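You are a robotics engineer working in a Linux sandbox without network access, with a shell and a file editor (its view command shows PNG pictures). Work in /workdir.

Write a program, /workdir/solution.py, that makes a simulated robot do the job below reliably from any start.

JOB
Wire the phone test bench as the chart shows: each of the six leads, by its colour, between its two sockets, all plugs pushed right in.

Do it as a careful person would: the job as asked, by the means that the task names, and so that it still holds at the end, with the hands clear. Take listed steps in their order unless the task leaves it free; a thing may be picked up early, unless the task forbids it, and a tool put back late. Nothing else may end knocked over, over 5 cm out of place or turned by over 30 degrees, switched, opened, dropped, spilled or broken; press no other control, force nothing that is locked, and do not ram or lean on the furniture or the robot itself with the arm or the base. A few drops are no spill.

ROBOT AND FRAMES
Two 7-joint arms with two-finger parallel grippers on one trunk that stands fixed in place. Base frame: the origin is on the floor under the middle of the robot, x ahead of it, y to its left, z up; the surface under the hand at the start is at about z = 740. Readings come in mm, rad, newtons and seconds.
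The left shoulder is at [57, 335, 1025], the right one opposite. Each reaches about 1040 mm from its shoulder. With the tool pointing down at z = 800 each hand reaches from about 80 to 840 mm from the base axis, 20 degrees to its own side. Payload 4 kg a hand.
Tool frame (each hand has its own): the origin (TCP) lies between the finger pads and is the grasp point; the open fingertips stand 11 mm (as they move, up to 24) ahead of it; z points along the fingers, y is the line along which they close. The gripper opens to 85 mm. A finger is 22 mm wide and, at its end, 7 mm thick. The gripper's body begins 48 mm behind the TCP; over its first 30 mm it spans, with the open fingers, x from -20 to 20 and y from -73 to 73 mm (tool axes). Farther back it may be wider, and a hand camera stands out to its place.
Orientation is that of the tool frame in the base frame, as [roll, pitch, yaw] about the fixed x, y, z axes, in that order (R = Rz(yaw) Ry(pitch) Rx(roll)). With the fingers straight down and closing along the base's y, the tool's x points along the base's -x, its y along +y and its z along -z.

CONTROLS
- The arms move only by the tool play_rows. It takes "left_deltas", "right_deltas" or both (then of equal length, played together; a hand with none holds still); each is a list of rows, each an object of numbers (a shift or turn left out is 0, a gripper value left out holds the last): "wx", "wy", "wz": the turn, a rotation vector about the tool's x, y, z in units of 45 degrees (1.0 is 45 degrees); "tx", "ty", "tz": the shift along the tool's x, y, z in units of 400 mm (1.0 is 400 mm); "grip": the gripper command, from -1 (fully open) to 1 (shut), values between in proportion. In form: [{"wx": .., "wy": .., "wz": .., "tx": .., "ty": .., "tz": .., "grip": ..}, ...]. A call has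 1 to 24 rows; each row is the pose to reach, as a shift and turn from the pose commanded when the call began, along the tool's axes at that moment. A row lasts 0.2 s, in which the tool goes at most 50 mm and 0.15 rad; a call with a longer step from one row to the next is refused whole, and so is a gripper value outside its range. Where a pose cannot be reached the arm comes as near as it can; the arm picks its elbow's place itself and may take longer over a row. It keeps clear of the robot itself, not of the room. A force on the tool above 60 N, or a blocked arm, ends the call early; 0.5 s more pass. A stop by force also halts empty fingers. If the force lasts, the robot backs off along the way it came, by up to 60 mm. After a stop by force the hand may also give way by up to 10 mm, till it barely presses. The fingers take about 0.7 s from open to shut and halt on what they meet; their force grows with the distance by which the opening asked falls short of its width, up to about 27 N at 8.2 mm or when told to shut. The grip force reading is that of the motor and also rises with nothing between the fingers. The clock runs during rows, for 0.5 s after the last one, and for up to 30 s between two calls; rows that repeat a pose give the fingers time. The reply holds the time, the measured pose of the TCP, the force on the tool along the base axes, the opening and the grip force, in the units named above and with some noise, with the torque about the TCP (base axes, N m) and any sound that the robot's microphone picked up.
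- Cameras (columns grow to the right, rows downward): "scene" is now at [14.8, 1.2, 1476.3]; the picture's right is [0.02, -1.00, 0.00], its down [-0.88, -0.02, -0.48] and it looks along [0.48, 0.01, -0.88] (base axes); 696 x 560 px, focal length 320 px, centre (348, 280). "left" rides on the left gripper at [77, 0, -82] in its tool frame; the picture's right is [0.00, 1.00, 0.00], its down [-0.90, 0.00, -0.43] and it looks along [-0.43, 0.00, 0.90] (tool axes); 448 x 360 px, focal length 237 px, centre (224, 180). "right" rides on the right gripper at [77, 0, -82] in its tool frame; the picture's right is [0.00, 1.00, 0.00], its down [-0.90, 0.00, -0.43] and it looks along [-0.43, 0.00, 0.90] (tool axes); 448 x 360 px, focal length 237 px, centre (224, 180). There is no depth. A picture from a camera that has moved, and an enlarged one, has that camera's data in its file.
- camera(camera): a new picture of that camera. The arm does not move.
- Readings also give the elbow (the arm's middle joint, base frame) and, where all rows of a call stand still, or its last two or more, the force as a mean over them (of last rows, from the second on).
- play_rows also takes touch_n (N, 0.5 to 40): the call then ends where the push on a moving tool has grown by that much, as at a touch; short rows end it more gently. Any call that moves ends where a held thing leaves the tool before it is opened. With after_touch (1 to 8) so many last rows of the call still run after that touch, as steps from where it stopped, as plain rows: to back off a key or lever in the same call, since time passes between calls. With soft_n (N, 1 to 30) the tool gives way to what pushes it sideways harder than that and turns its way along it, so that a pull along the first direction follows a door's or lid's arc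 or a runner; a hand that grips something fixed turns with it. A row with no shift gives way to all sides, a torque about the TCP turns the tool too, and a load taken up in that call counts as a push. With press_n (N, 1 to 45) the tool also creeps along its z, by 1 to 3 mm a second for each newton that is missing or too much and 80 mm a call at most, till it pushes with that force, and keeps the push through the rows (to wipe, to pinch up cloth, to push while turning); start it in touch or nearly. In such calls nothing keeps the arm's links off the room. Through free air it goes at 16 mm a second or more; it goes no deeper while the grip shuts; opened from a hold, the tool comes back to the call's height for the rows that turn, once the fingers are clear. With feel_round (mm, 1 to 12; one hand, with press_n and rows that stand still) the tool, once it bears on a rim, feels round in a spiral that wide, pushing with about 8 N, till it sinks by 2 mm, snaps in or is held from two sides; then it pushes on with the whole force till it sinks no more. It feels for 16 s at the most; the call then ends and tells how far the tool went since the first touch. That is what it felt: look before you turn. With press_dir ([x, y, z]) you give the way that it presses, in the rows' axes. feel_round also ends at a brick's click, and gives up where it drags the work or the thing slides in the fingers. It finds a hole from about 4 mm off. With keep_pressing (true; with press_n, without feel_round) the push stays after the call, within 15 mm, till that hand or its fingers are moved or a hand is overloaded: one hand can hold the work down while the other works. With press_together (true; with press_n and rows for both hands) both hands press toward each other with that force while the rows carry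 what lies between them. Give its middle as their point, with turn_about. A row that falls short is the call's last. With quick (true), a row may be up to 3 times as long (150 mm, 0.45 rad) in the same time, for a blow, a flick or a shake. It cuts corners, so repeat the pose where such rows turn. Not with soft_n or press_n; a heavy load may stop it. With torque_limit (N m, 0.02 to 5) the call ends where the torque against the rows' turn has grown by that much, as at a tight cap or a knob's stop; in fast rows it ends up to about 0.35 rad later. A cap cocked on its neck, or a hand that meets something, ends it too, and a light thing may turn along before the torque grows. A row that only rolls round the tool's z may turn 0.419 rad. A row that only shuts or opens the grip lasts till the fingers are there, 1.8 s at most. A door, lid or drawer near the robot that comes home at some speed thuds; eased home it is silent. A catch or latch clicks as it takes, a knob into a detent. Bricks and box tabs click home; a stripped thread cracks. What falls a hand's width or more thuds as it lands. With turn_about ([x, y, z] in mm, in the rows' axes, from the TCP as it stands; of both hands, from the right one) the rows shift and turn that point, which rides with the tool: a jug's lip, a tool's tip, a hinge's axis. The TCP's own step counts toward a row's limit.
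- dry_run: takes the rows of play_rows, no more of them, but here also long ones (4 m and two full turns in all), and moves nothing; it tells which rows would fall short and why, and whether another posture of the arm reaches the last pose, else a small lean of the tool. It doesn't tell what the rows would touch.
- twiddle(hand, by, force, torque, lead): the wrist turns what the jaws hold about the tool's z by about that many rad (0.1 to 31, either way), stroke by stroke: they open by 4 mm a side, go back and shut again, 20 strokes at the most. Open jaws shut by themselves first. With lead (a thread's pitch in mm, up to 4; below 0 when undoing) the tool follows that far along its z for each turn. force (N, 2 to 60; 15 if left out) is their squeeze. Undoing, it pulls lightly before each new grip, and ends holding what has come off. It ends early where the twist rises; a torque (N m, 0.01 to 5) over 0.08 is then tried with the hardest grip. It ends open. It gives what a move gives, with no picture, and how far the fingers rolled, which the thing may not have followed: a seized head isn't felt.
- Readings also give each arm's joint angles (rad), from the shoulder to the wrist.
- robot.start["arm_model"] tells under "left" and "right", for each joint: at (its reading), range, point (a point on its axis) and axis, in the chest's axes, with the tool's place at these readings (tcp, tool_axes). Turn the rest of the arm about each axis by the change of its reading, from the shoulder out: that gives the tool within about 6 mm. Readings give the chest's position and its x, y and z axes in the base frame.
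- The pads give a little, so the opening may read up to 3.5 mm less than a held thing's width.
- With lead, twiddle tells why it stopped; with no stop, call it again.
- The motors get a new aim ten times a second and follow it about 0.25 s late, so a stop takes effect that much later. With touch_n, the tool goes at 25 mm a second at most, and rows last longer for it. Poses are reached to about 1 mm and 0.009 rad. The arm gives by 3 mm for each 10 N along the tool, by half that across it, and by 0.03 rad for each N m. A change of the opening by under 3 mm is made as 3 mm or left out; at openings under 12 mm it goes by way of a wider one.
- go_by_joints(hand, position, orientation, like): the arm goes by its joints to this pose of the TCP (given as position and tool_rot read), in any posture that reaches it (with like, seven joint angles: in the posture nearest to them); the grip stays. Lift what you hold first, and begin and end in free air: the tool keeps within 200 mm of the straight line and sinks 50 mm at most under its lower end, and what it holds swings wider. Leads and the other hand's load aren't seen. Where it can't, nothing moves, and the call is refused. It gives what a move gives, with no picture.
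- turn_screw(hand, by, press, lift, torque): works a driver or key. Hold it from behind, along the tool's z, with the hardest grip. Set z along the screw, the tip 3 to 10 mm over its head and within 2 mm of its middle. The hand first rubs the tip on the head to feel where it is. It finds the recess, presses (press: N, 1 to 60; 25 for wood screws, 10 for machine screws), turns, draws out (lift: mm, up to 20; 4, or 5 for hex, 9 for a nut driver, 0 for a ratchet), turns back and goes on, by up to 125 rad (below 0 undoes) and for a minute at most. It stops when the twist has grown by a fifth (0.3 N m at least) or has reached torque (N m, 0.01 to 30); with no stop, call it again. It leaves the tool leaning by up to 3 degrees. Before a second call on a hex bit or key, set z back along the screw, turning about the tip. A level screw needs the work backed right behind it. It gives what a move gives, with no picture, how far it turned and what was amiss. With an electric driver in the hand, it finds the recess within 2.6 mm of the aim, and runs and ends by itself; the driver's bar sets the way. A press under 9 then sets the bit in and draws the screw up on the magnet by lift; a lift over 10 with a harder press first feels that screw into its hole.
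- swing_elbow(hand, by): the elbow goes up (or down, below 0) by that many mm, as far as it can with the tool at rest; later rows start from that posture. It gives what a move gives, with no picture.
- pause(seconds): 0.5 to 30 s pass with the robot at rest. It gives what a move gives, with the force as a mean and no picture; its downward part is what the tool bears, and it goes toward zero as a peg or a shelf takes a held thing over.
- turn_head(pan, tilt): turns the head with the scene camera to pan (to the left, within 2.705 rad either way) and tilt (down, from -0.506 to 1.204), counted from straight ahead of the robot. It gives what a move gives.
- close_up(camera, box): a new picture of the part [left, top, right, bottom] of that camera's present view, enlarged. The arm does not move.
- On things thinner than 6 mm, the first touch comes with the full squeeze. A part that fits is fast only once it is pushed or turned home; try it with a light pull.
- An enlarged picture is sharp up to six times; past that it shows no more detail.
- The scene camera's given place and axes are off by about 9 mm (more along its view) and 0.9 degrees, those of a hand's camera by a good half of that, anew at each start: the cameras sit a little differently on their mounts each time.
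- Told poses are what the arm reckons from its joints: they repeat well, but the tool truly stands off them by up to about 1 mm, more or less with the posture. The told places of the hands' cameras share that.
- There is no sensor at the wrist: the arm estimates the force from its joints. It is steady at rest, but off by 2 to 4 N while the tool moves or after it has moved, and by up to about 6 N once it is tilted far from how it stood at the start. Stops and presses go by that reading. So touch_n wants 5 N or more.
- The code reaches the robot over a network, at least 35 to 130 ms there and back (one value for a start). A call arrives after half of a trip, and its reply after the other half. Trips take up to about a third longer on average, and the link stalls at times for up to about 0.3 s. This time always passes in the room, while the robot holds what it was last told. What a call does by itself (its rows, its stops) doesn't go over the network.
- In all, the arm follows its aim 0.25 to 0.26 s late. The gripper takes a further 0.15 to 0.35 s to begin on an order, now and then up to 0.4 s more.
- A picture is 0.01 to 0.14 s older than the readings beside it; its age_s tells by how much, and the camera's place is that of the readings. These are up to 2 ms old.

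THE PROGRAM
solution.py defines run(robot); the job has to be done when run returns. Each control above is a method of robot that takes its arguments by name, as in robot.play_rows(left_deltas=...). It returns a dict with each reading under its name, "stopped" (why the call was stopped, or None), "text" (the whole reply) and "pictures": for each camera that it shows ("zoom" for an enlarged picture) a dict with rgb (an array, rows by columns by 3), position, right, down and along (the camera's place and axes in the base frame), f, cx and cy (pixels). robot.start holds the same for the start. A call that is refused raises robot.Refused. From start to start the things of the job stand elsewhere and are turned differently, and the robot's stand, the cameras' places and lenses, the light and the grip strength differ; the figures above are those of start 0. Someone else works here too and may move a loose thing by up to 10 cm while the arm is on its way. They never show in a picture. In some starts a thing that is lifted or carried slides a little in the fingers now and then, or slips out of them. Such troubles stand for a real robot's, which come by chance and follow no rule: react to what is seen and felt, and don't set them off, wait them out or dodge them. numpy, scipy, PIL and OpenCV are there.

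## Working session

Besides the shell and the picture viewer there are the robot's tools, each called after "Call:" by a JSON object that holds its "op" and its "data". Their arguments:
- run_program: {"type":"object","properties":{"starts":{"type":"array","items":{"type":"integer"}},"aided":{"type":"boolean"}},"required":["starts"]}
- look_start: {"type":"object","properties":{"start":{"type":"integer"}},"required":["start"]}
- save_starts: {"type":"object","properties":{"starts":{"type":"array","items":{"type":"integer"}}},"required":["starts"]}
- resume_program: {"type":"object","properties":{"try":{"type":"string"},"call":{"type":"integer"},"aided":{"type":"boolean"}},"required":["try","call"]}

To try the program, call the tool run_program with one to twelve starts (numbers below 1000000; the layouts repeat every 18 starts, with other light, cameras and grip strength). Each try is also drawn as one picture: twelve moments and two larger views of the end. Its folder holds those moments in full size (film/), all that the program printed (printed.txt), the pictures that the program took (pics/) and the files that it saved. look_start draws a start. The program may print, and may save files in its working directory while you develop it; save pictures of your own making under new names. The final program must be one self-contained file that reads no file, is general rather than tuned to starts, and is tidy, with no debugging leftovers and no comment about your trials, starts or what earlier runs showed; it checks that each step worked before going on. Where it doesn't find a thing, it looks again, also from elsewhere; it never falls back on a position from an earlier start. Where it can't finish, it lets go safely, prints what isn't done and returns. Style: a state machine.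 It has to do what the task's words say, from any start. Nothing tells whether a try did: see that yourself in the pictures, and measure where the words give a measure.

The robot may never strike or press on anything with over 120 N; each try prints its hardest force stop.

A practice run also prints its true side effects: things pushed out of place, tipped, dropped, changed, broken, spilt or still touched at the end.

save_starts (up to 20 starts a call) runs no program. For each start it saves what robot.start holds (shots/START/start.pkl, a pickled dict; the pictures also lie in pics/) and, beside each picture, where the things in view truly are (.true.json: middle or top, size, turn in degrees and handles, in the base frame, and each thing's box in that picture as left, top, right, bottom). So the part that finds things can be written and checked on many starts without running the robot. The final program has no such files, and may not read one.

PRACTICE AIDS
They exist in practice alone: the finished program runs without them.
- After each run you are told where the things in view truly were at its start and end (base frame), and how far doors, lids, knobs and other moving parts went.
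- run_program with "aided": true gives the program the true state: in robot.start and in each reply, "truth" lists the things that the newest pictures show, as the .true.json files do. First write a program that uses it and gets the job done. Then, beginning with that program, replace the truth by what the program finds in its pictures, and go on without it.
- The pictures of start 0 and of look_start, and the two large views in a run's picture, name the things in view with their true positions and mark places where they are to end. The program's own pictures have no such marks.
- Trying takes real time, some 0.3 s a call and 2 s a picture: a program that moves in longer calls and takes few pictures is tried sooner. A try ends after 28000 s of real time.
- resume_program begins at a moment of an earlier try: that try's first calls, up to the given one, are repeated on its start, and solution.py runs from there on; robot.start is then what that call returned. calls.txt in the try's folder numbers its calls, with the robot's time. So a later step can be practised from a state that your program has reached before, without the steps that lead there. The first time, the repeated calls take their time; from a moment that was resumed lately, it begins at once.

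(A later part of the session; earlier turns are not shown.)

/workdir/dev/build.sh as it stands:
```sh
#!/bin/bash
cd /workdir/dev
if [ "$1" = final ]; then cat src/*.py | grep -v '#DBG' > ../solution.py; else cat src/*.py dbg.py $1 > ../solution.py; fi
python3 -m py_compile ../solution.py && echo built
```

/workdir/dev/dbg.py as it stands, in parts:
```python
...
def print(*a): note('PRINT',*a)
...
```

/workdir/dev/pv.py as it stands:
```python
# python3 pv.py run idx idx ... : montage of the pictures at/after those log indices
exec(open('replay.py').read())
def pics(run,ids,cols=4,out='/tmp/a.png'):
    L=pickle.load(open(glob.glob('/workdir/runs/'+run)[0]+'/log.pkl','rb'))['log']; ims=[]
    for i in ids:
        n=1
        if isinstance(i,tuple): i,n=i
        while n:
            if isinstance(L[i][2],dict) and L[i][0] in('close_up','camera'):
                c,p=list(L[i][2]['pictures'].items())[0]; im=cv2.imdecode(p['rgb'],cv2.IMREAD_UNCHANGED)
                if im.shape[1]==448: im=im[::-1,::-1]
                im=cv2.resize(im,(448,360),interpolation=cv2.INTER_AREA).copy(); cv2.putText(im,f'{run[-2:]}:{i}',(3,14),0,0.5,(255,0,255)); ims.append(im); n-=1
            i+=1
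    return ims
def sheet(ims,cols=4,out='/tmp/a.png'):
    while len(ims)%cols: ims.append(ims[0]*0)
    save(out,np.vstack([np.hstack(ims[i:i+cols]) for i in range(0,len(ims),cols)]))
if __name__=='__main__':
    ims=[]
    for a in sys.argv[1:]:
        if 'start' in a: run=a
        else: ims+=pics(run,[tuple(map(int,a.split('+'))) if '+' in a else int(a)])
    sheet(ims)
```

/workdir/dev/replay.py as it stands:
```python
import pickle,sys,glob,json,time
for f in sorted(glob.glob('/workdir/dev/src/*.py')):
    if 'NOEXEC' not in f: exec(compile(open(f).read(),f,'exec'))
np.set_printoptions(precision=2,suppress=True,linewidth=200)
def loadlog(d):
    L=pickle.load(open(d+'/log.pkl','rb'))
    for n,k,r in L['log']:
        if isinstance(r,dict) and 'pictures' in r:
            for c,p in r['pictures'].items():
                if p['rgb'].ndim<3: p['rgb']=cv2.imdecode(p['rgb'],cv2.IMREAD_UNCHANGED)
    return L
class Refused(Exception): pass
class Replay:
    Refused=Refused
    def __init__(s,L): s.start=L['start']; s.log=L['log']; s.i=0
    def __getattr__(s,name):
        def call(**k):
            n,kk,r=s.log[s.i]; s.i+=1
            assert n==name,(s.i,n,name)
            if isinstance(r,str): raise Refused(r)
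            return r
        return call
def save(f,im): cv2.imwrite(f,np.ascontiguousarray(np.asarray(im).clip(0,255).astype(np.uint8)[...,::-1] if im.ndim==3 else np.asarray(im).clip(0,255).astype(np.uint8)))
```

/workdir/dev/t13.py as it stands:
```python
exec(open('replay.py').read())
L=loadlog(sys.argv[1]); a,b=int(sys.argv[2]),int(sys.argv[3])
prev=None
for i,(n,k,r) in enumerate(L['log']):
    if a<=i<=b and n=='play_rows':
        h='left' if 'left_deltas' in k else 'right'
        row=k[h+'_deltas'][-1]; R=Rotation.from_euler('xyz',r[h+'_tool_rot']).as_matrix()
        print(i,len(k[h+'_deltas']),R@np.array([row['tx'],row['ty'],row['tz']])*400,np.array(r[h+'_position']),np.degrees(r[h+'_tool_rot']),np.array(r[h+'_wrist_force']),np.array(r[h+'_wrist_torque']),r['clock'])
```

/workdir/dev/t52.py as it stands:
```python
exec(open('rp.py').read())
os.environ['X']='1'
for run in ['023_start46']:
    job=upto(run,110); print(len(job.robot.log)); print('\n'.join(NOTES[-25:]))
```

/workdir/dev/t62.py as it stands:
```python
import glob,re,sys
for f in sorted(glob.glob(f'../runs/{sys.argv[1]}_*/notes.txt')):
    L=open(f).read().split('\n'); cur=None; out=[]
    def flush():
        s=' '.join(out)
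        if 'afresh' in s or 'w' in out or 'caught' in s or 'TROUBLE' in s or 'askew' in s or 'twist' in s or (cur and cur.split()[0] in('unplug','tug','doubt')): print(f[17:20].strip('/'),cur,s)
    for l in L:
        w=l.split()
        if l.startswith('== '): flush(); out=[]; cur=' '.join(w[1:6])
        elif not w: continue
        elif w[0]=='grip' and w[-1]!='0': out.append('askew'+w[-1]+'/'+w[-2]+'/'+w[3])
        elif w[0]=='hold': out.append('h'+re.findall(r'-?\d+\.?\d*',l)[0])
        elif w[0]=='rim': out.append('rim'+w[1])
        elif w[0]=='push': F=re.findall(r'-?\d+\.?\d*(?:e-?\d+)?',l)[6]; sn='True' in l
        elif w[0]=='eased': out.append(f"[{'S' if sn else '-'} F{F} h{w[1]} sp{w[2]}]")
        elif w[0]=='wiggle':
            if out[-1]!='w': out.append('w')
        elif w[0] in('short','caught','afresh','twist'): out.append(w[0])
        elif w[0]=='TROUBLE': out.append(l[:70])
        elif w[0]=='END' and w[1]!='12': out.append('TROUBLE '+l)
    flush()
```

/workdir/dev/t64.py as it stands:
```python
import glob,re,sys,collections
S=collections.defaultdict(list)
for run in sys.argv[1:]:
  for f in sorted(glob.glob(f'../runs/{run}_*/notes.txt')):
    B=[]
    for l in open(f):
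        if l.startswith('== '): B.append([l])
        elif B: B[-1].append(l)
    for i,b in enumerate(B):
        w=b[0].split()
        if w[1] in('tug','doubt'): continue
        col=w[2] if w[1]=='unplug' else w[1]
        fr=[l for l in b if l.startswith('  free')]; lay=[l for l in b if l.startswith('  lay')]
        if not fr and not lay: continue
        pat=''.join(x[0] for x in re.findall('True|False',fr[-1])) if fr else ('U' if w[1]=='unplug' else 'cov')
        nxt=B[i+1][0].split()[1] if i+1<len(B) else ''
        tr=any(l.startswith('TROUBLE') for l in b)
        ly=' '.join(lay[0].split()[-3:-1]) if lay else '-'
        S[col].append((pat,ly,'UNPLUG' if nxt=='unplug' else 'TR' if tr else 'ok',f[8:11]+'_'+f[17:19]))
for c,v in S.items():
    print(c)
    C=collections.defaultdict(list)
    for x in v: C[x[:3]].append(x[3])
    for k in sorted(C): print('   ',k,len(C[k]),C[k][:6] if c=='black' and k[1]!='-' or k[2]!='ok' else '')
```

View /workdir/runs/028_start68/film.png

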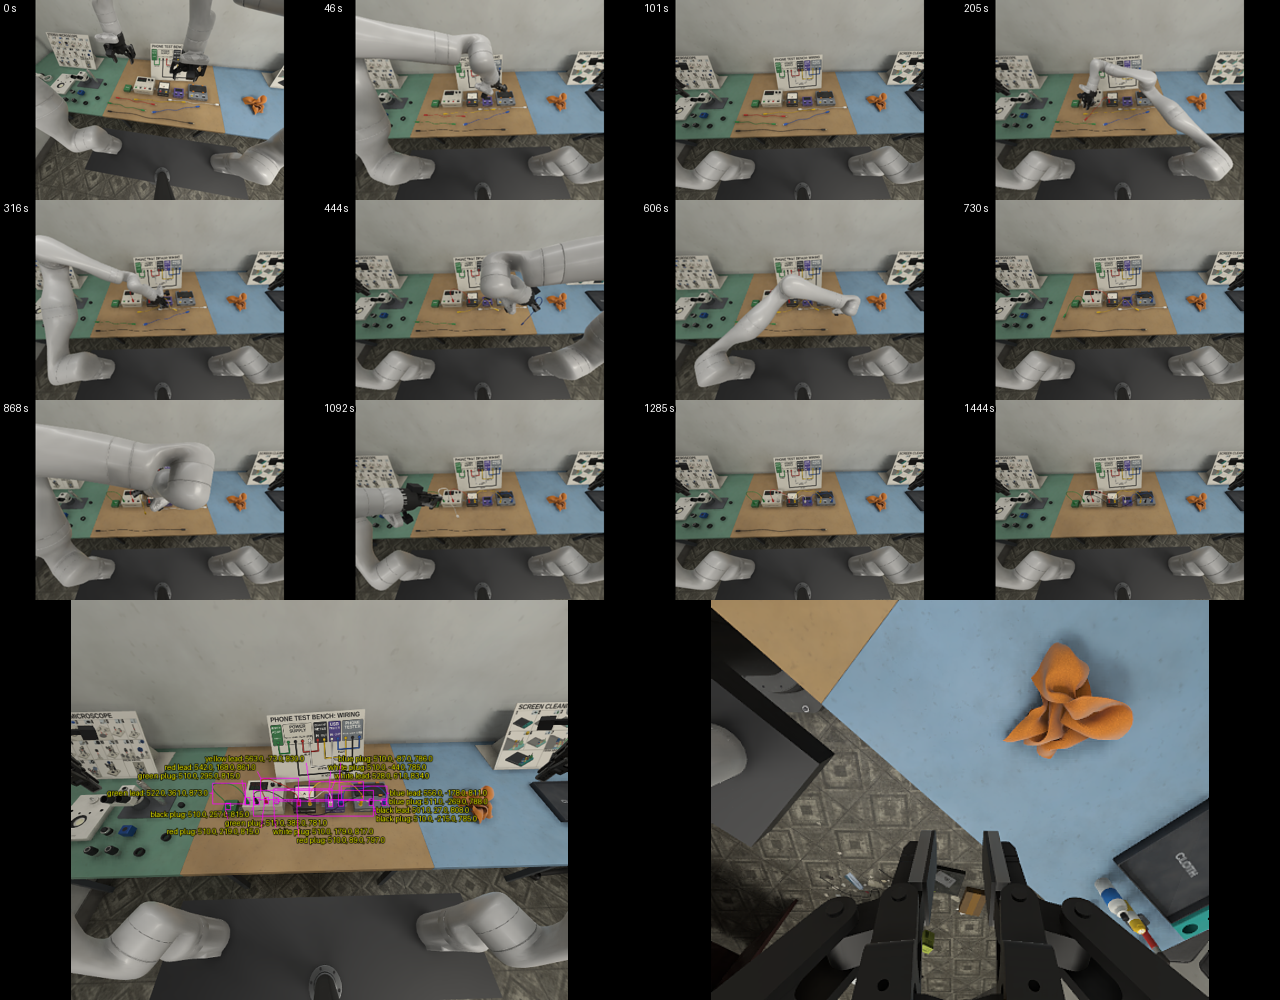

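```bash
cd /workdir/dev; sed -n '/== yellow phone plus left 30/,/== yellow meter/p' ../runs/028_start68/notes.txt | grep -vE "standing|push" | cut -c1-130; python3 pv.py 028_start68 454+1 468+3 510+1 530+1; python3 t13.py ../runs/028_start68 466 478 | cut -c1-130
```

```text
== yellow phone plus left 30 2.4 [ -61.69 -208.19    5.5 ] -120 floor 4.4 call 456 817.5
  fine [ -61.36 -205.73    6.25] [-0.41 -0.1   0.91] 0.87 moved [0.33 2.45 0.75] flat 5.680880408788539 0.43
  grip 45 0.7 11.2 [-0.6  -0.15 -0.  ] 0.93 None [ 6.79 -0.   33.7 ] roll -6 0
  free [-68.15 110.15   5.5 ] [94, 110, 115] [False, True, False]
  hold [ 1.75 -0.28  0.  ] -0.4 11.2 [0.2 0.8 0.1]
  lay [-146.62   40.74    5.  ] 0 35 471
  crowd 0 1
  hold [ 0.25 -0.08  0.  ] -0.4 10.8 [-1.7 -0.8  2.3]
  socket [-0.22  0.2  -0.  ] 0.97
  rim -0.44 [-2.4  0.5  1.5]
  poke 4.0 -0.02 [-3.3  0.6  8.3]
  poke 4.0 0.12 [-2.7  2.3  7. ]
  poke 4.0 -0.1 [-3.   0.9  7.8]
  poke 4.0 3.06 [-1.5  0.5  4.9]
  poke 6.5 3.12 [-2.2  1.3  7.5]
  found -3.0 0.0 -4.1
  tilt -4.7 12.9 12.3 [-0.3  1.2  3. ]
  eased 9.64 -0.14
  wiggle Y -4 5.6 [-1.7  3.3  8.1] False
  wiggle Y 0 5.2 [-5.1  6.9 13.9] False
  wiggle X 18 5.1 [-6.9  6.  12.4] False
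  wiggle X 0 4.3 [-3.5  4.9 11.6] False
  wiggle Y 4 4.0 [-6.   7.  12.3] False
  wiggle Y 0 3.8 [-5.7  7.1 12.2] False
  wiggle X -18 3.5 [-5.4  4.5 14.6] False
  wiggle X 0 3.1 [-4.7  5.7 12.2] False
  eased -2.61 -0.13
  hold [ 1.25  0.   -0.  ] -0.4 10.8 [-3.2  0.7  3.8]
  withdraw [-0.71 -0.    0.71] None [-1.   0.9  0.5]
plugs {'yellow': [[-115.0, 55.0, 6.0, 125, 0.92]]}
== yellow meter out right 45 1.0 [-114.75   55.49    5.5 ] 125 floor 0.8 call 532 965.2
466 1 [0. 0. 0.] [ 452.8 -137.2  775.5] [ 180.02  -20.63 -106.  ] [-0.7 -0.5  1.4] [0.16 0.15 0.1 ] 838.7
467 7 [ 0.6   0.21 50.  ] [ 453.2 -137.   826.3] [ 180.02  -20.63 -105.94] [0.2 0.8 0.1] [0.05 0.14 0.15] 843.1
469 10 [-26.16  -3.11  -1.71] [ 434.6 -154.7  832. ] [-179.91    0.17 -143.12] [-0.9  1.7 -0.1] [-0.24 -0.04  0.08] 846.0
470 13 [  7.16 -29.63   7.26] [ 461.4 -172.1  832.1] [179.97  45.09 179.79] [-3.1  0.6  1.6] [ 0.05  0.29 -0.06] 849.2
471 20 [-114.41  114.56  176.33] [ 394.6  -23.7 1008. ] [ 179.56   45.03 -159.63] [-2.8  0.   0.1] [ 0.04  0.16 -0.19] 859.8
472 20 [-71.07  88.53 123.24] [ 347.7   80.5 1131. ] [ 179.74   45.21 -145.19] [-1.1 -0.1  1.3] [-0.09  0.28 -0.01] 868.4
473 4 [0. 0. 0.] [ 347.7   80.5 1131. ] [ 179.74   45.21 -145.19] [-1.1 -0.1  1.1] [-0.09  0.28 -0.01] 869.8
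474 20 [  18.05 -117.29 -155.93] [396.5 -28.4 975.2] [ 179.68   44.92 -160.43] [-2.   1.6  2.7] [-0.24  0.47 -0.2 ] 874.4
475 20 [  15.27 -142.19 -130.06] [ 454.5 -158.9  844.9] [ 179.97   44.92 -178.02] [-2.8  0.6  2.7] [ 0.06  0.43 -0.04] 879.1
476 2 [  5.43 -13.21 -13.02] [ 460.8 -172.1  832.1] [ 179.91   44.92 -179.97] [-2.4  0.5  2.1] [0.09 0.4  0.02] 880.1
477 6 [29.93 -0.2   1.48] [ 490.8 -172.   833.9] [ 179.91   44.92 -179.91] [-1.7 -0.8  2.3] [0.19 0.52 0.08] 882.3
```

View /tmp/a.png

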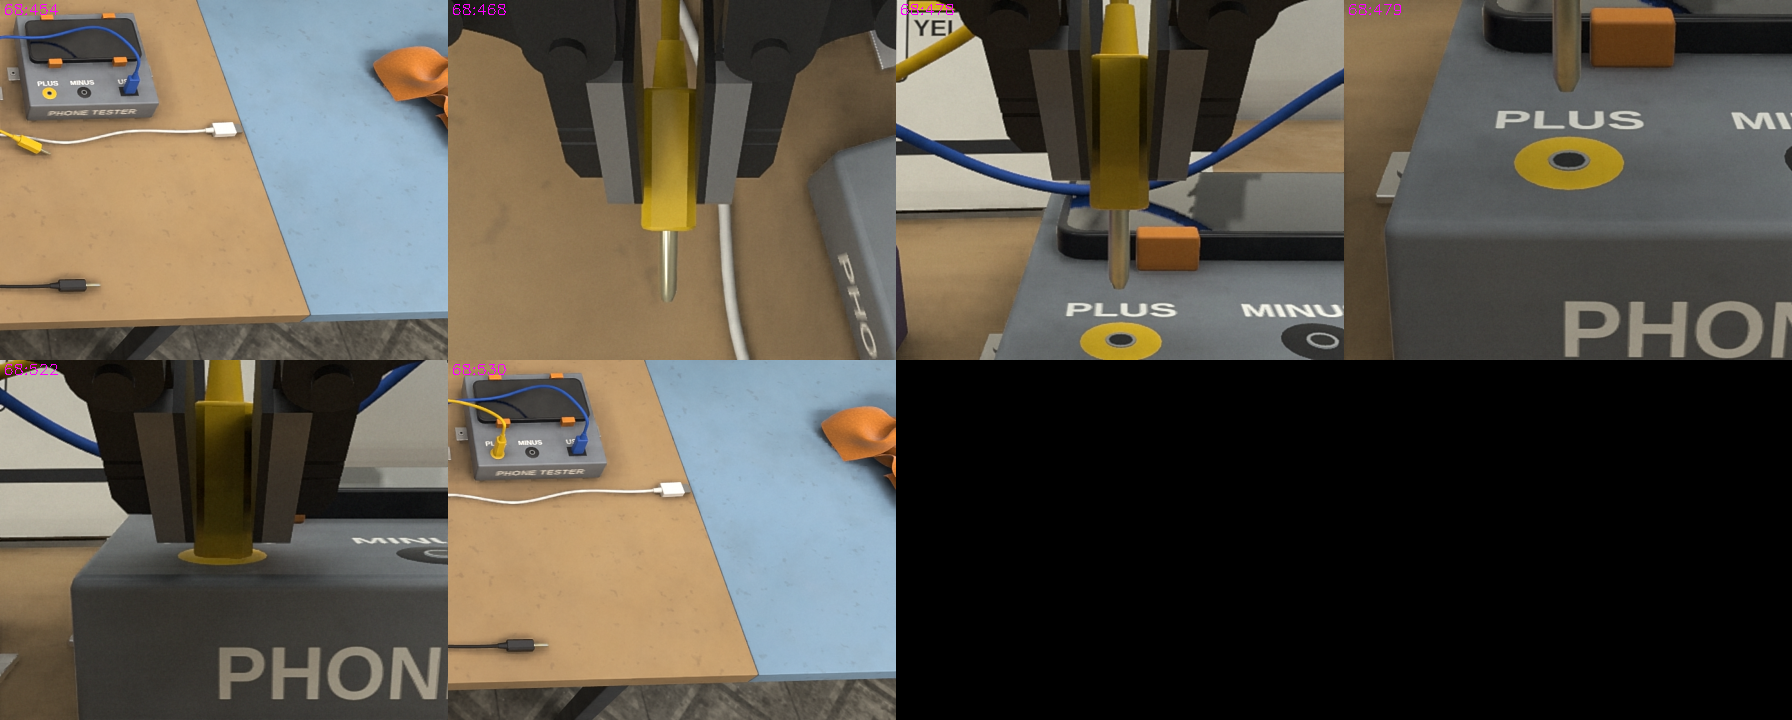

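```bash
cd /workdir/dev; cat > t63.py <<'E'
import glob,re,sys,ast
HOME=dict(gre=(781,815),red=(815,797),whi=(817,785),blu=(785,788),bla=(815,785),yel=(797,785))
for f in sorted(glob.glob(f'../runs/{sys.argv[1]}_*/notes.txt')):
    last=[]
    for l in open(f):
        if l.startswith('  standing '):
            w=l.split(None,2); T=ast.literal_eval(w[2])
            odd=[t[:3] for t in T if round(t[2]) not in HOME[t[0]]]
            if odd!=last: print(f[8:20],w[1],odd)
            last=odd
E
sed -i "s/f\[17:20\].strip('\/')/f.split('start')[1].split('\/')[0]/" t62.py; sed -i "s/f\[17:19\]/f.split('start')[1].split('\/')[0]/" t64.py
./build.sh; python3 lint.py | grep -v DBG | grep -v "^once\|^long 19"; rm -rf /tmp/src_029; cp -r src /tmp/src_029; python3 t52.py | tail -2 | cut -c1-200
```

```text
built
attrs never read set()
== red supply plus left 30 2.3 [-144.12  212.14    5.5 ] 145 floor 0.8 call 99 196.2
TROUBLE the left arm did not arrive: out of reach 102
```

Call:
{"op": "run_program", "data": {"starts": [81,82,83,84,85,87,88,89,90,91,92,93], "aided": true}}

```text
start 81: the program ran to its end; ended at 1415 s after 880 calls; force stops 0; side effects: none; picture: runs/029_start81/film.png
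truly, at the start (base frame, mm): black lead middle [421.0, -8.0, 742.0]; black plug middle [405.0, 311.0, 745.0], turned 3.0 degrees; black plug middle [434.0, -327.0, 745.0], turned -177.0 degrees; green lead middle [455.0, 187.0, 743.0]; green plug middle [461.0, 336.0, 745.0], turned -2.0 degrees; green plug middle [448.0, 37.0, 745.0], turned 178.0 degrees; white lead middle [449.0, -256.0, 742.0]; white plug middle [445.0, -64.0, 744.0], turned 1.0 degrees; white plug middle [450.0, -448.0, 744.0], turned -179.0 degrees; red lead middle [541.0, 123.0, 743.0]; red plug middle [525.0, 282.0, 745.0], turned 6.0 degrees; red plug middle [556.0, -35.0, 745.0], turned -175.0 degrees; blue lead middle [491.0, -298.0, 742.0]; blue plug middle [498.0, -121.0, 744.0], turned -2.0 degrees; blue plug middle [483.0, -474.0, 744.0], turned 178.0 degrees; yellow lead middle [546.0, -57.0, 744.0]
truly, at the end (base frame, mm): black lead middle [601.0, -73.0, 809.0]; black plug middle [610.0, 157.0, 815.0], turned 134.0 degrees; black plug middle [610.0, -315.0, 785.0], turned 90.0 degrees; green lead middle [626.0, 260.0, 871.0]; green plug middle [610.0, 285.0, 781.0], turned 90.0 degrees; green plug middle [610.0, 195.0, 815.0], turned 90.0 degrees; white lead middle [639.0, -47.0, 871.0]; white plug middle [610.0, 78.0, 817.0], turned 90.0 degrees; white plug middle [611.0, -144.0, 785.0], turned 89.0 degrees; red lead middle [645.0, 48.0, 868.0]; red plug middle [610.0, 119.0, 815.0], turned 91.0 degrees; red plug middle [610.0, -11.0, 797.0], turned 135.0 degrees; blue lead middle [648.0, -275.0, 847.0]; blue plug middle [610.0, -186.0, 785.0], turned 90.0 degrees; blue plug middle [611.0, -369.0, 788.0], turned 90.0 degrees; yellow lead middle [657.0, -155.0, 834.0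]

start 82: the program ran to its end; ended at 1152 s after 644 calls; force stops 0; side effects: none; picture: runs/029_start82/film.png
truly, at the start (base frame, mm): black lead middle [528.0, 23.0, 743.0]; black plug middle [524.0, 341.0, 745.0], turned -5.0 degrees; black plug middle [510.0, -294.0, 746.0], turned 177.0 degrees; green lead middle [410.0, 240.0, 743.0]; green plug middle [433.0, 388.0, 745.0], turned -9.0 degrees; green plug middle [385.0, 93.0, 745.0], turned 171.0 degrees; white lead middle [448.0, -94.0, 742.0]; white plug middle [469.0, 97.0, 744.0], turned -6.0 degrees; white plug middle [425.0, -285.0, 744.0], turned 174.0 degrees; red lead middle [536.0, 243.0, 744.0]; red plug middle [565.0, 400.0, 745.0], turned -10.0 degrees; red plug middle [499.0, 88.0, 746.0], turned 166.0 degrees; blue lead middle [524.0, -250.0, 742.0]; blue plug middle [480.0, -78.0, 744.0], turned 9.0 degrees; blue plug middle [566.0, -421.0, 744.0], turned -166.0 degrees; yellow lead middle [567.0, -65.0, 742.0]
truly, at the end (base frame, mm): black lead middle [596.0, -26.0, 802.0]; black plug middle [610.0, 207.0, 815.0], turned 115.0 degrees; black plug middle [610.0, -265.0, 785.0], turned 140.0 degrees; green lead middle [626.0, 311.0, 871.0]; green plug middle [610.0, 335.0, 781.0], turned 65.0 degrees; green plug middle [610.0, 245.0, 815.0], turned 90.0 degrees; white lead middle [614.0, 7.0, 841.0]; white plug middle [610.0, 128.0, 817.0], turned 90.0 degrees; white plug middle [610.0, -94.0, 785.0], turned 90.0 degrees; red lead middle [648.0, 109.0, 834.0]; red plug middle [610.0, 169.0, 815.0], turned 90.0 degrees; red plug middle [610.0, 39.0, 797.0], turned 90.0 degrees; blue lead middle [627.0, -233.0, 867.0]; blue plug middle [610.0,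 -136.0, 785.0], turned 91.0 degrees; blue plug middle [610.0, -319.0, 788.0], turned 90.0 degrees; yellow lead middle [611.0, -111.0, 802.0]

start 83: the program ran to its end; ended at 1063 s after 616 calls; force stops 0; side effects: none; picture: runs/029_start83/film.png
truly, at the start (base frame, mm): black lead middle [337.0, 104.0, 742.0]; black plug middle [327.0, 424.0, 745.0], turned 1.0 degrees; black plug middle [343.0, -215.0, 745.0], turned -179.0 degrees; green lead middle [397.0, 381.0, 743.0]; green plug middle [378.0, 529.0, 745.0], turned 7.0 degrees; green plug middle [414.0, 232.0, 745.0], turned -173.0 degrees; white lead middle [474.0, -119.0, 742.0]; white plug middle [411.0, 62.0, 744.0], turned 18.0 degrees; white plug middle [531.0, -301.0, 744.0], turned -165.0 degrees; red lead middle [507.0, 278.0, 743.0]; red plug middle [503.0, 438.0, 745.0], turned 1.0 degrees; red plug middle [508.0, 119.0, 745.0], turned -179.0 degrees; blue lead middle [443.0, -155.0, 743.0]; blue plug middle [465.0, 16.0, 744.0], turned -4.0 degrees; blue plug middle [468.0, -321.0, 744.0], turned -151.0 degrees; yellow lead middle [489.0, 146.0, 742.0]
truly, at the end (base frame, mm): black lead middle [553.0, 77.0, 809.0]; black plug middle [560.0, 307.0, 815.0], turned 135.0 degrees; green lead middle [581.0, 407.0, 869.0]; green plug middle [560.0, 435.0, 781.0], turned 66.0 degrees; green plug middle [560.0, 345.0, 815.0], turned 65.0 degrees; white lead middle [566.0, 120.0, 822.0]; white plug middle [560.0, 228.0, 817.0], turned 90.0 degrees; white plug middle [560.0, 6.0, 785.0], turned 91.0 degrees; red lead middle [586.0, 188.0, 874.0]; red plug middle [560.0, 269.0, 815.0], turned 41.0 degrees; red plug middle [560.0, 139.0, 797.0], turned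 132.0 degrees; blue lead middle [597.0, -124.0, 852.0]; blue plug middle [560.0, -36.0, 785.0], turned 89.0 degrees; blue plug middle [561.0, -219.0, 788.0], turned 89.0 degrees; yellow lead middle [606.0, -5.0, 836.0]; yellow plug middle [560.0, 91.0, 797.0], turned 91.0 degrees

start 84: the program ran to its end; ended at 1217 s after 744 calls; force stops 0; side effects: none; picture: runs/029_start84/film.png
truly, at the start (base frame, mm): black lead middle [559.0, -112.0, 742.0]; black plug middle [517.0, 204.0, 745.0], turned 8.0 degrees; black plug middle [595.0, -430.0, 745.0], turned -173.0 degrees; green lead middle [485.0, 247.0, 743.0]; green plug middle [491.0, 396.0, 745.0], turned -3.0 degrees; green plug middle [477.0, 97.0, 745.0], turned 177.0 degrees; white lead middle [440.0, -134.0, 742.0]; white plug middle [426.0, 58.0, 744.0], turned 4.0 degrees; white plug middle [452.0, -325.0, 744.0], turned -176.0 degrees; red lead middle [563.0, 280.0, 743.0]; red plug middle [563.0, 439.0, 745.0], turned -1.0 degrees; red plug middle [560.0, 120.0, 745.0], turned 179.0 degrees; blue lead middle [543.0, -123.0, 742.0]; blue plug middle [533.0, 54.0, 744.0], turned 3.0 degrees; blue plug middle [550.0, -299.0, 744.0], turned -177.0 degrees; yellow lead middle [592.0, 65.0, 742.0]
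truly, at the end (base frame, mm): black lead middle [651.0, -26.0, 811.0]; black plug middle [660.0, 207.0, 815.0], turned 90.0 degrees; black plug middle [660.0, -265.0, 785.0], turned 91.0 degrees; green lead middle [675.0, 310.0, 871.0]; green plug middle [660.0, 335.0, 781.0], turned 91.0 degrees; green plug middle [660.0, 245.0, 815.0], turned 90.0 degrees; white lead middle [665.0, 12.0, 825.0]; white plug middle [660.0, 128.0, 817.0], turned 90.0 degrees; white plug middle [661.0, -94.0, 785.0], turned 90.0 degrees; red lead middle [691.0, 115.0, 867.0]; red plug middle [660.0, 169.0, 815.0], turned 40.0 degrees; red plug middle [660.0, 39.0, 797.0], turned 91.0 degrees; blue lead middle [676.0, -220.0, 868.0]; blue plug middle [660.0, -135.0, 785.0], turned 91.0 degrees; blue plug middle [660.0, -319.0, 788.0], turned 90.0 degrees; yellow lead middle [705.0, -104.0, 836.0]

start 85: the program ran to its end; ended at 1139 s after 687 calls; force stops 0; side effects: none; picture: runs/029_start85/film.png
truly, at the start (base frame, mm): black lead middle [512.0, -23.0, 742.0]; black plug middle [526.0, 296.0, 745.0], turned -3.0 degrees; black plug middle [494.0, -342.0, 745.0], turned 177.0 degrees; green lead middle [544.0, 223.0, 743.0]; green plug middle [554.0, 372.0, 745.0], turned -4.0 degrees; green plug middle [531.0, 74.0, 745.0], turned 176.0 degrees; white lead middle [532.0, -230.0, 742.0]; white plug middle [546.0, -39.0, 744.0], turned -4.0 degrees; white plug middle [516.0, -422.0, 744.0], turned 176.0 degrees; red lead middle [636.0, 239.0, 743.0]; red plug middle [655.0, 397.0, 745.0], turned -6.0 degrees; red plug middle [616.0, 80.0, 745.0], turned 177.0 degrees; blue lead middle [591.0, -179.0, 742.0]; blue plug middle [598.0,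 -2.0, 744.0], turned -2.0 degrees; blue plug middle [582.0, -354.0, 744.0], turned 178.0 degrees; yellow lead middle [632.0, 16.0, 744.0]
truly, at the end (base frame, mm): black lead middle [701.0, -24.0, 809.0]; black plug middle [710.0, 207.0, 815.0], turned 135.0 degrees; black plug middle [710.0, -265.0, 785.0], turned 90.0 degrees; green lead middle [724.0, 311.0, 871.0]; green plug middle [710.0, 335.0, 781.0], turned 90.0 degrees; green plug middle [710.0, 245.0, 815.0], turned 89.0 degrees; white lead middle [718.0, 12.0, 828.0]; white plug middle [710.0, 128.0, 817.0], turned 89.0 degrees; white plug middle [710.0, -94.0, 785.0], turned 89.0 degrees; red lead middle [704.0, 106.0, 817.0]; red plug middle [710.0, 169.0, 815.0], turned 40.0 degrees; red plug middle [710.0, 39.0, 797.0], turned 90.0 degrees; blue lead middle [744.0, -225.0, 851.0]; blue plug middle [711.0, -136.0, 785.0], turned 91.0 degrees; blue plug middle [710.0, -319.0, 788.0], turned 89.0 degrees; yellow lead middle [744.0, -97.0, 866.0]

start 87: the program ran to its end; ended at 1125 s after 655 calls; force stops 0; side effects: none; picture: runs/029_start87/film.png
truly, at the start (base frame, mm): black lead middle [340.0, 42.0, 742.0]; black plug middle [331.0, 362.0, 745.0], turned 1.0 degrees; black plug middle [345.0, -277.0, 745.0], turned -179.0 degrees; green lead middle [394.0, 268.0, 743.0]; green plug middle [377.0, 417.0, 745.0], turned 6.0 degrees; green plug middle [410.0, 120.0, 745.0], turned -174.0 degrees; white lead middle [380.0, -150.0, 742.0]; white plug middle [376.0, 42.0, 744.0], turned 1.0 degrees; white plug middle [382.0, -342.0, 744.0], turned -179.0 degrees; red lead middle [462.0, 292.0, 743.0]; red plug middle [462.0, 452.0, 745.0], turned 0.0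 degrees; red plug middle [460.0, 133.0, 745.0], turned 180.0 degrees; blue lead middle [458.0, -184.0, 742.0]; blue plug middle [432.0, -9.0, 744.0], turned 8.0 degrees; blue plug middle [480.0, -359.0, 744.0], turned -172.0 degrees; yellow lead middle [510.0, 128.0, 742.0]
truly, at the end (base frame, mm): black lead middle [550.0, 27.0, 807.0]; black plug middle [560.0, 257.0, 815.0], turned 135.0 degrees; black plug middle [560.0, -215.0, 785.0], turned 90.0 degrees; green lead middle [569.0, 362.0, 873.0]; green plug middle [560.0, 385.0, 781.0], turned 65.0 degrees; green plug middle [560.0, 295.0, 815.0], turned 115.0 degrees; white lead middle [583.0, 73.0, 878.0]; white plug middle [560.0, 178.0, 817.0], turned 90.0 degrees; white plug middle [560.0, -44.0, 785.0], turned 90.0 degrees; red lead middle [556.0, 156.0, 817.0]; red plug middle [560.0, 219.0, 815.0], turned 39.0 degrees; red plug middle [560.0, 89.0, 797.0], turned 90.0 degrees; blue lead middle [572.0, -188.0, 809.0]; blue plug middle [560.0, -86.0, 785.0], turned 90.0 degrees; blue plug middle [560.0, -270.0, 789.0], turned 90.0 degrees; yellow lead middle [605.0, -55.0, 835.0]

start 88: the program ran to its end; ended at 1297 s after 780 calls; force stops 0; side effects: none; picture: runs/029_start88/film.png
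truly, at the start (base frame, mm): black lead middle [344.0, -107.0, 742.0]; black plug middle [346.0, 213.0, 745.0], turned -1.0 degrees; black plug middle [339.0, -426.0, 745.0], turned 179.0 degrees; green lead middle [372.0, 227.0, 743.0]; green plug middle [368.0, 377.0, 745.0], turned 1.0 degrees; green plug middle [374.0, 78.0, 745.0], turned -179.0 degrees; white lead middle [387.0, -249.0, 742.0]; white plug middle [392.0, -57.0, 744.0], turned -2.0 degrees; white plug middle [379.0, -441.0, 744.0], turned 178.0 degrees; red lead middle [457.0, 190.0, 743.0]; red plug middle [491.0, 345.0, 745.0], turned -13.0 degrees; red plug middle [420.0, 34.0, 745.0], turned 167.0 degrees; blue lead middle [481.0, -283.0, 742.0]; blue plug middle [435.0, -113.0, 744.0], turned 15.0 degrees; blue plug middle [524.0, -454.0, 744.0], turned -165.0 degrees; yellow lead middle [481.0, -53.0, 742.0]
truly, at the end (base frame, mm): black lead middle [550.0, -79.0, 805.0]; black plug middle [560.0, 157.0, 815.0], turned 90.0 degrees; black plug middle [560.0, -315.0, 785.0], turned 45.0 degrees; green lead middle [574.0, 263.0, 870.0]; green plug middle [560.0, 285.0, 781.0], turned 65.0 degrees; green plug middle [560.0, 195.0, 815.0], turned 91.0 degrees; white lead middle [571.0, -32.0, 835.0]; white plug middle [560.0, 78.0, 817.0], turned 90.0 degrees; white plug middle [560.0, -144.0, 785.0], turned 89.0 degrees; red lead middle [590.0, 67.0, 866.0]; red plug middle [560.0, 119.0, 815.0], turned 91.0 degrees; red plug middle [560.0, -11.0, 797.0], turned 90.0 degrees; blue lead middle [608.0, -277.0, 816.0]; blue plug middle [560.0, -186.0, 785.0], turned 89.0 degrees; blue plug middle [562.0, -369.0, 789.0], turned 90.0 degrees; yellow lead middle [603.0, -165.0, 829.0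]

start 89: the program ran to its end; ended at 1246 s after 723 calls; force stops 0; side effects: none; picture: runs/029_start89/film.png
truly, at the start (base frame, mm): black lead middle [519.0, 66.0, 742.0]; black plug middle [505.0, 385.0, 745.0], turned 2.0 degrees; black plug middle [531.0, -254.0, 745.0], turned -178.0 degrees; green lead middle [543.0, 247.0, 743.0]; green plug middle [550.0, 396.0, 745.0], turned -3.0 degrees; green plug middle [534.0, 97.0, 745.0], turned 177.0 degrees; white lead middle [587.0, -173.0, 742.0]; white plug middle [596.0, 18.0, 744.0], turned -3.0 degrees; white plug middle [576.0, -365.0, 744.0], turned 177.0 degrees; red lead middle [665.0, 176.0, 743.0]; red plug middle [660.0, 335.0, 745.0], turned 1.0 degrees; red plug middle [667.0, 16.0, 745.0], turned -179.0 degrees; blue lead middle [639.0, -234.0, 742.0]; blue plug middle [607.0, -60.0, 746.0], turned 12.0 degrees; blue plug middle [668.0, -408.0, 744.0], turned -169.0 degrees; yellow lead middle [656.0, -2.0, 742.0]
truly, at the end (base frame, mm): black lead middle [701.0, -23.0, 809.0]; black plug middle [710.0, 207.0, 815.0], turned 135.0 degrees; black plug middle [710.0, -265.0, 785.0], turned 90.0 degrees; green lead middle [726.0, 311.0, 870.0]; green plug middle [710.0, 335.0, 781.0], turned 90.0 degrees; green plug middle [710.0, 245.0, 815.0], turned 90.0 degrees; white lead middle [735.0, 9.0, 871.0]; white plug middle [710.0, 128.0, 817.0], turned 92.0 degrees; white plug middle [710.0, -94.0, 785.0], turned 90.0 degrees; red lead middle [745.0, 99.0, 868.0]; red plug middle [710.0, 169.0, 815.0], turned 90.0 degrees; red plug middle [710.0, 39.0, 797.0], turned 135.0 degrees; blue lead middle [750.0, -232.0, 813.0]; blue plug middle [710.0, -136.0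, 785.0], turned 91.0 degrees; blue plug middle [710.0, -319.0, 788.0], turned 90.0 degrees; yellow lead middle [755.0, -106.0, 830.0]

start 90: the program ran to its end; ended at 1189 s after 716 calls; force stops 0; side effects: none; picture: runs/029_start90/film.png
truly, at the start (base frame, mm): black lead middle [305.0, 22.0, 742.0]; black plug middle [310.0, 341.0, 745.0], turned -1.0 degrees; black plug middle [297.0, -298.0, 745.0], turned 179.0 degrees; green lead middle [342.0, 235.0, 743.0]; green plug middle [346.0, 384.0, 745.0], turned -2.0 degrees; green plug middle [335.0, 85.0, 745.0], turned 178.0 degrees; white lead middle [366.0, -236.0, 742.0]; white plug middle [355.0, -45.0, 744.0], turned 3.0 degrees; white plug middle [374.0, -428.0, 744.0], turned -177.0 degrees; red lead middle [442.0, 233.0, 744.0]; red plug middle [448.0, 386.0, 745.0], turned -19.0 degrees; red plug middle [484.0, 82.0, 746.0], turned -166.0 degrees; blue lead middle [393.0, -162.0, 742.0]; blue plug middle [390.0, 15.0, 744.0], turned 1.0 degrees; blue plug middle [394.0, -338.0, 744.0], turned -179.0 degrees; yellow lead middle [450.0, 78.0, 742.0]
truly, at the end (base frame, mm): black lead middle [502.0, -24.0, 811.0]; black plug middle [510.0, 207.0, 815.0], turned 136.0 degrees; black plug middle [510.0, -265.0, 785.0], turned 65.0 degrees; green lead middle [518.0, 311.0, 874.0]; green plug middle [510.0, 335.0, 781.0], turned 39.0 degrees; green plug middle [510.0, 245.0, 815.0], turned 115.0 degrees; white lead middle [513.0, 6.0, 839.0]; white plug middle [510.0, 128.0, 817.0], turned 90.0 degrees; white plug middle [510.0, -94.0, 785.0], turned 89.0 degrees; red lead middle [545.0, 110.0, 865.0]; red plug middle [510.0, 169.0, 815.0], turned 115.0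 degrees; red plug middle [510.0, 39.0, 797.0], turned -179.0 degrees; blue lead middle [552.0, -231.0, 811.0]; blue plug middle [510.0, -319.0, 788.0], turned 89.0 degrees; yellow lead middle [549.0, -100.0, 835.0]; yellow plug middle [510.0, -9.0, 797.0], turned 89.0 degrees

start 91: the program ran to its end; ended at 1148 s after 610 calls; force stops 0; side effects: none; picture: runs/029_start91/film.png
truly, at the start (base frame, mm): black lead middle [306.0, -31.0, 742.0]; black plug middle [286.0, 288.0, 745.0], turned 3.0 degrees; black plug middle [322.0, -350.0, 745.0], turned -177.0 degrees; green lead middle [345.0, 117.0, 743.0]; green plug middle [344.0, 266.0, 745.0], turned 0.0 degrees; green plug middle [344.0, -33.0, 745.0], turned 180.0 degrees; white lead middle [460.0, -323.0, 742.0]; white plug middle [454.0, -131.0, 744.0], turned 1.0 degrees; white plug middle [463.0, -515.0, 744.0], turned -179.0 degrees; red lead middle [438.0, 175.0, 743.0]; red plug middle [414.0, 332.0, 745.0], turned 8.0 degrees; red plug middle [461.0, 17.0, 745.0], turned -172.0 degrees; blue lead middle [385.0, -309.0, 742.0]; blue plug middle [381.0, -133.0, 744.0], turned 1.0 degrees; blue plug middle [386.0, -485.0, 744.0], turned -179.0 degrees; yellow lead middle [430.0, -91.0, 742.0]
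truly, at the end (base frame, mm): black lead middle [502.0, -126.0, 810.0]; black plug middle [510.0, 107.0, 815.0], turned 90.0 degrees; black plug middle [510.0, -365.0, 785.0], turned 115.0 degrees; green lead middle [521.0, 213.0, 872.0]; green plug middle [510.0, 235.0, 781.0], turned 116.0 degrees; green plug middle [510.0, 145.0, 815.0], turned 114.0 degrees; white lead middle [516.0, -80.0, 822.0]; white plug middle [510.0, 28.0, 817.0], turned 90.0 degrees; white plug middle [510.0, -194.0, 785.0], turned 91.0 degrees; red lead middle [543.0, 11.0, 867.0]; red plug middle [510.0, 69.0, 815.0], turned 90.0 degrees; red plug middle [510.0, -61.0, 797.0], turned -180.0 degrees; blue lead middle [550.0, -333.0, 812.0]; blue plug middle [510.0, -236.0, 785.0], turned 90.0 degrees; blue plug middle [510.0, -419.0, 788.0], turned 90.0 degrees; yellow lead middle [551.0, -201.0, 831.0]

start 92: the program ran to its end; ended at 1355 s after 736 calls; force stops 0; side effects: none; picture: runs/029_start92/film.png
truly, at the start (base frame, mm): black lead middle [494.0, 33.0, 742.0]; black plug middle [483.0, 352.0, 745.0], turned 2.0 degrees; black plug middle [502.0, -287.0, 745.0], turned -178.0 degrees; green lead middle [579.0, 255.0, 743.0]; green plug middle [580.0, 404.0, 745.0], turned -1.0 degrees; green plug middle [577.0, 106.0, 745.0], turned 179.0 degrees; white lead middle [521.0, -203.0, 742.0]; white plug middle [524.0, -11.0, 744.0], turned -1.0 degrees; white plug middle [514.0, -395.0, 744.0], turned 179.0 degrees; red lead middle [594.0, 172.0, 743.0]; red plug middle [597.0, 331.0, 745.0], turned -1.0 degrees; red plug middle [590.0, 13.0, 745.0], turned 179.0 degrees; blue lead middle [637.0, -240.0, 742.0]; blue plug middle [654.0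, -65.0, 744.0], turned -3.0 degrees; blue plug middle [616.0, -413.0, 744.0], turned 174.0 degrees; yellow lead middle [638.0, -89.0, 743.0]
truly, at the end (base frame, mm): black lead middle [700.0, -74.0, 807.0]; black plug middle [710.0, 157.0, 815.0], turned 135.0 degrees; black plug middle [710.0, -315.0, 785.0], turned 91.0 degrees; green lead middle [738.0, 261.0, 861.0]; green plug middle [710.0, 285.0, 781.0], turned 40.0 degrees; green plug middle [710.0, 195.0, 815.0], turned 116.0 degrees; white lead middle [719.0, -36.0, 827.0]; white plug middle [710.0, 78.0, 817.0], turned 91.0 degrees; white plug middle [711.0, -144.0, 785.0], turned 91.0 degrees; red lead middle [713.0, 63.0, 824.0]; red plug middle [710.0, 119.0, 815.0], turned 114.0 degrees; red plug middle [710.0, -11.0, 797.0], turned 91.0 degrees; blue lead middle [753.0, -274.0, 813.0]; blue plug middle [711.0, -186.0, 785.0], turned 90.0 degrees; blue plug middle [710.0, -369.0, 788.0], turned 90.0 degrees; yellow lead middle [756.0, -164.0, 809.0]

start 93: the program ran to its end; ended at 1171 s after 658 calls; force stops 0; side effects: none; picture: runs/029_start93/film.png
truly, at the start (base frame, mm): black lead middle [408.0, -59.0, 743.0]; black plug middle [474.0, 247.0, 745.0], turned -32.0 degrees; black plug middle [392.0, -377.0, 745.0], turned 178.0 degrees; green lead middle [414.0, 234.0, 743.0]; green plug middle [394.0, 382.0, 745.0], turned 7.0 degrees; green plug middle [432.0, 86.0, 745.0], turned -173.0 degrees; white lead middle [437.0, -273.0, 742.0]; white plug middle [431.0, -82.0, 744.0], turned 2.0 degrees; white plug middle [441.0, -466.0, 744.0], turned -179.0 degrees; red lead middle [520.0, 68.0, 744.0]; red plug middle [481.0, 220.0, 745.0], turned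 -1.0 degrees; red plug middle [579.0, -79.0, 745.0], turned -162.0 degrees; blue lead middle [511.0, -181.0, 742.0]; blue plug middle [498.0, -5.0, 744.0], turned 4.0 degrees; blue plug middle [514.0, -357.0, 744.0], turned -180.0 degrees; yellow lead middle [542.0, -48.0, 742.0]
truly, at the end (base frame, mm): black lead middle [600.0, -78.0, 806.0]; black plug middle [610.0, 157.0, 815.0], turned 90.0 degrees; black plug middle [610.0, -315.0, 785.0], turned 46.0 degrees; green lead middle [624.0, 261.0, 871.0]; green plug middle [610.0, 285.0, 781.0], turned 90.0 degrees; green plug middle [610.0, 195.0, 815.0], turned 90.0 degrees; white lead middle [649.0, -37.0, 864.0]; white plug middle [610.0, 78.0, 817.0], turned 90.0 degrees; white plug middle [610.0, -144.0, 785.0], turned 89.0 degrees; red lead middle [645.0, 44.0, 865.0]; red plug middle [610.0, 119.0, 815.0], turned 90.0 degrees; red plug middle [610.0, -11.0, 797.0], turned 131.0 degrees; blue lead middle [631.0, -269.0, 866.0]; blue plug middle [610.0, -186.0, 785.0], turned 89.0 degrees; blue plug middle [612.0, -369.0, 789.0], turned 90.0 degrees; yellow lead middle [639.0, -197.0, 867.0]
```

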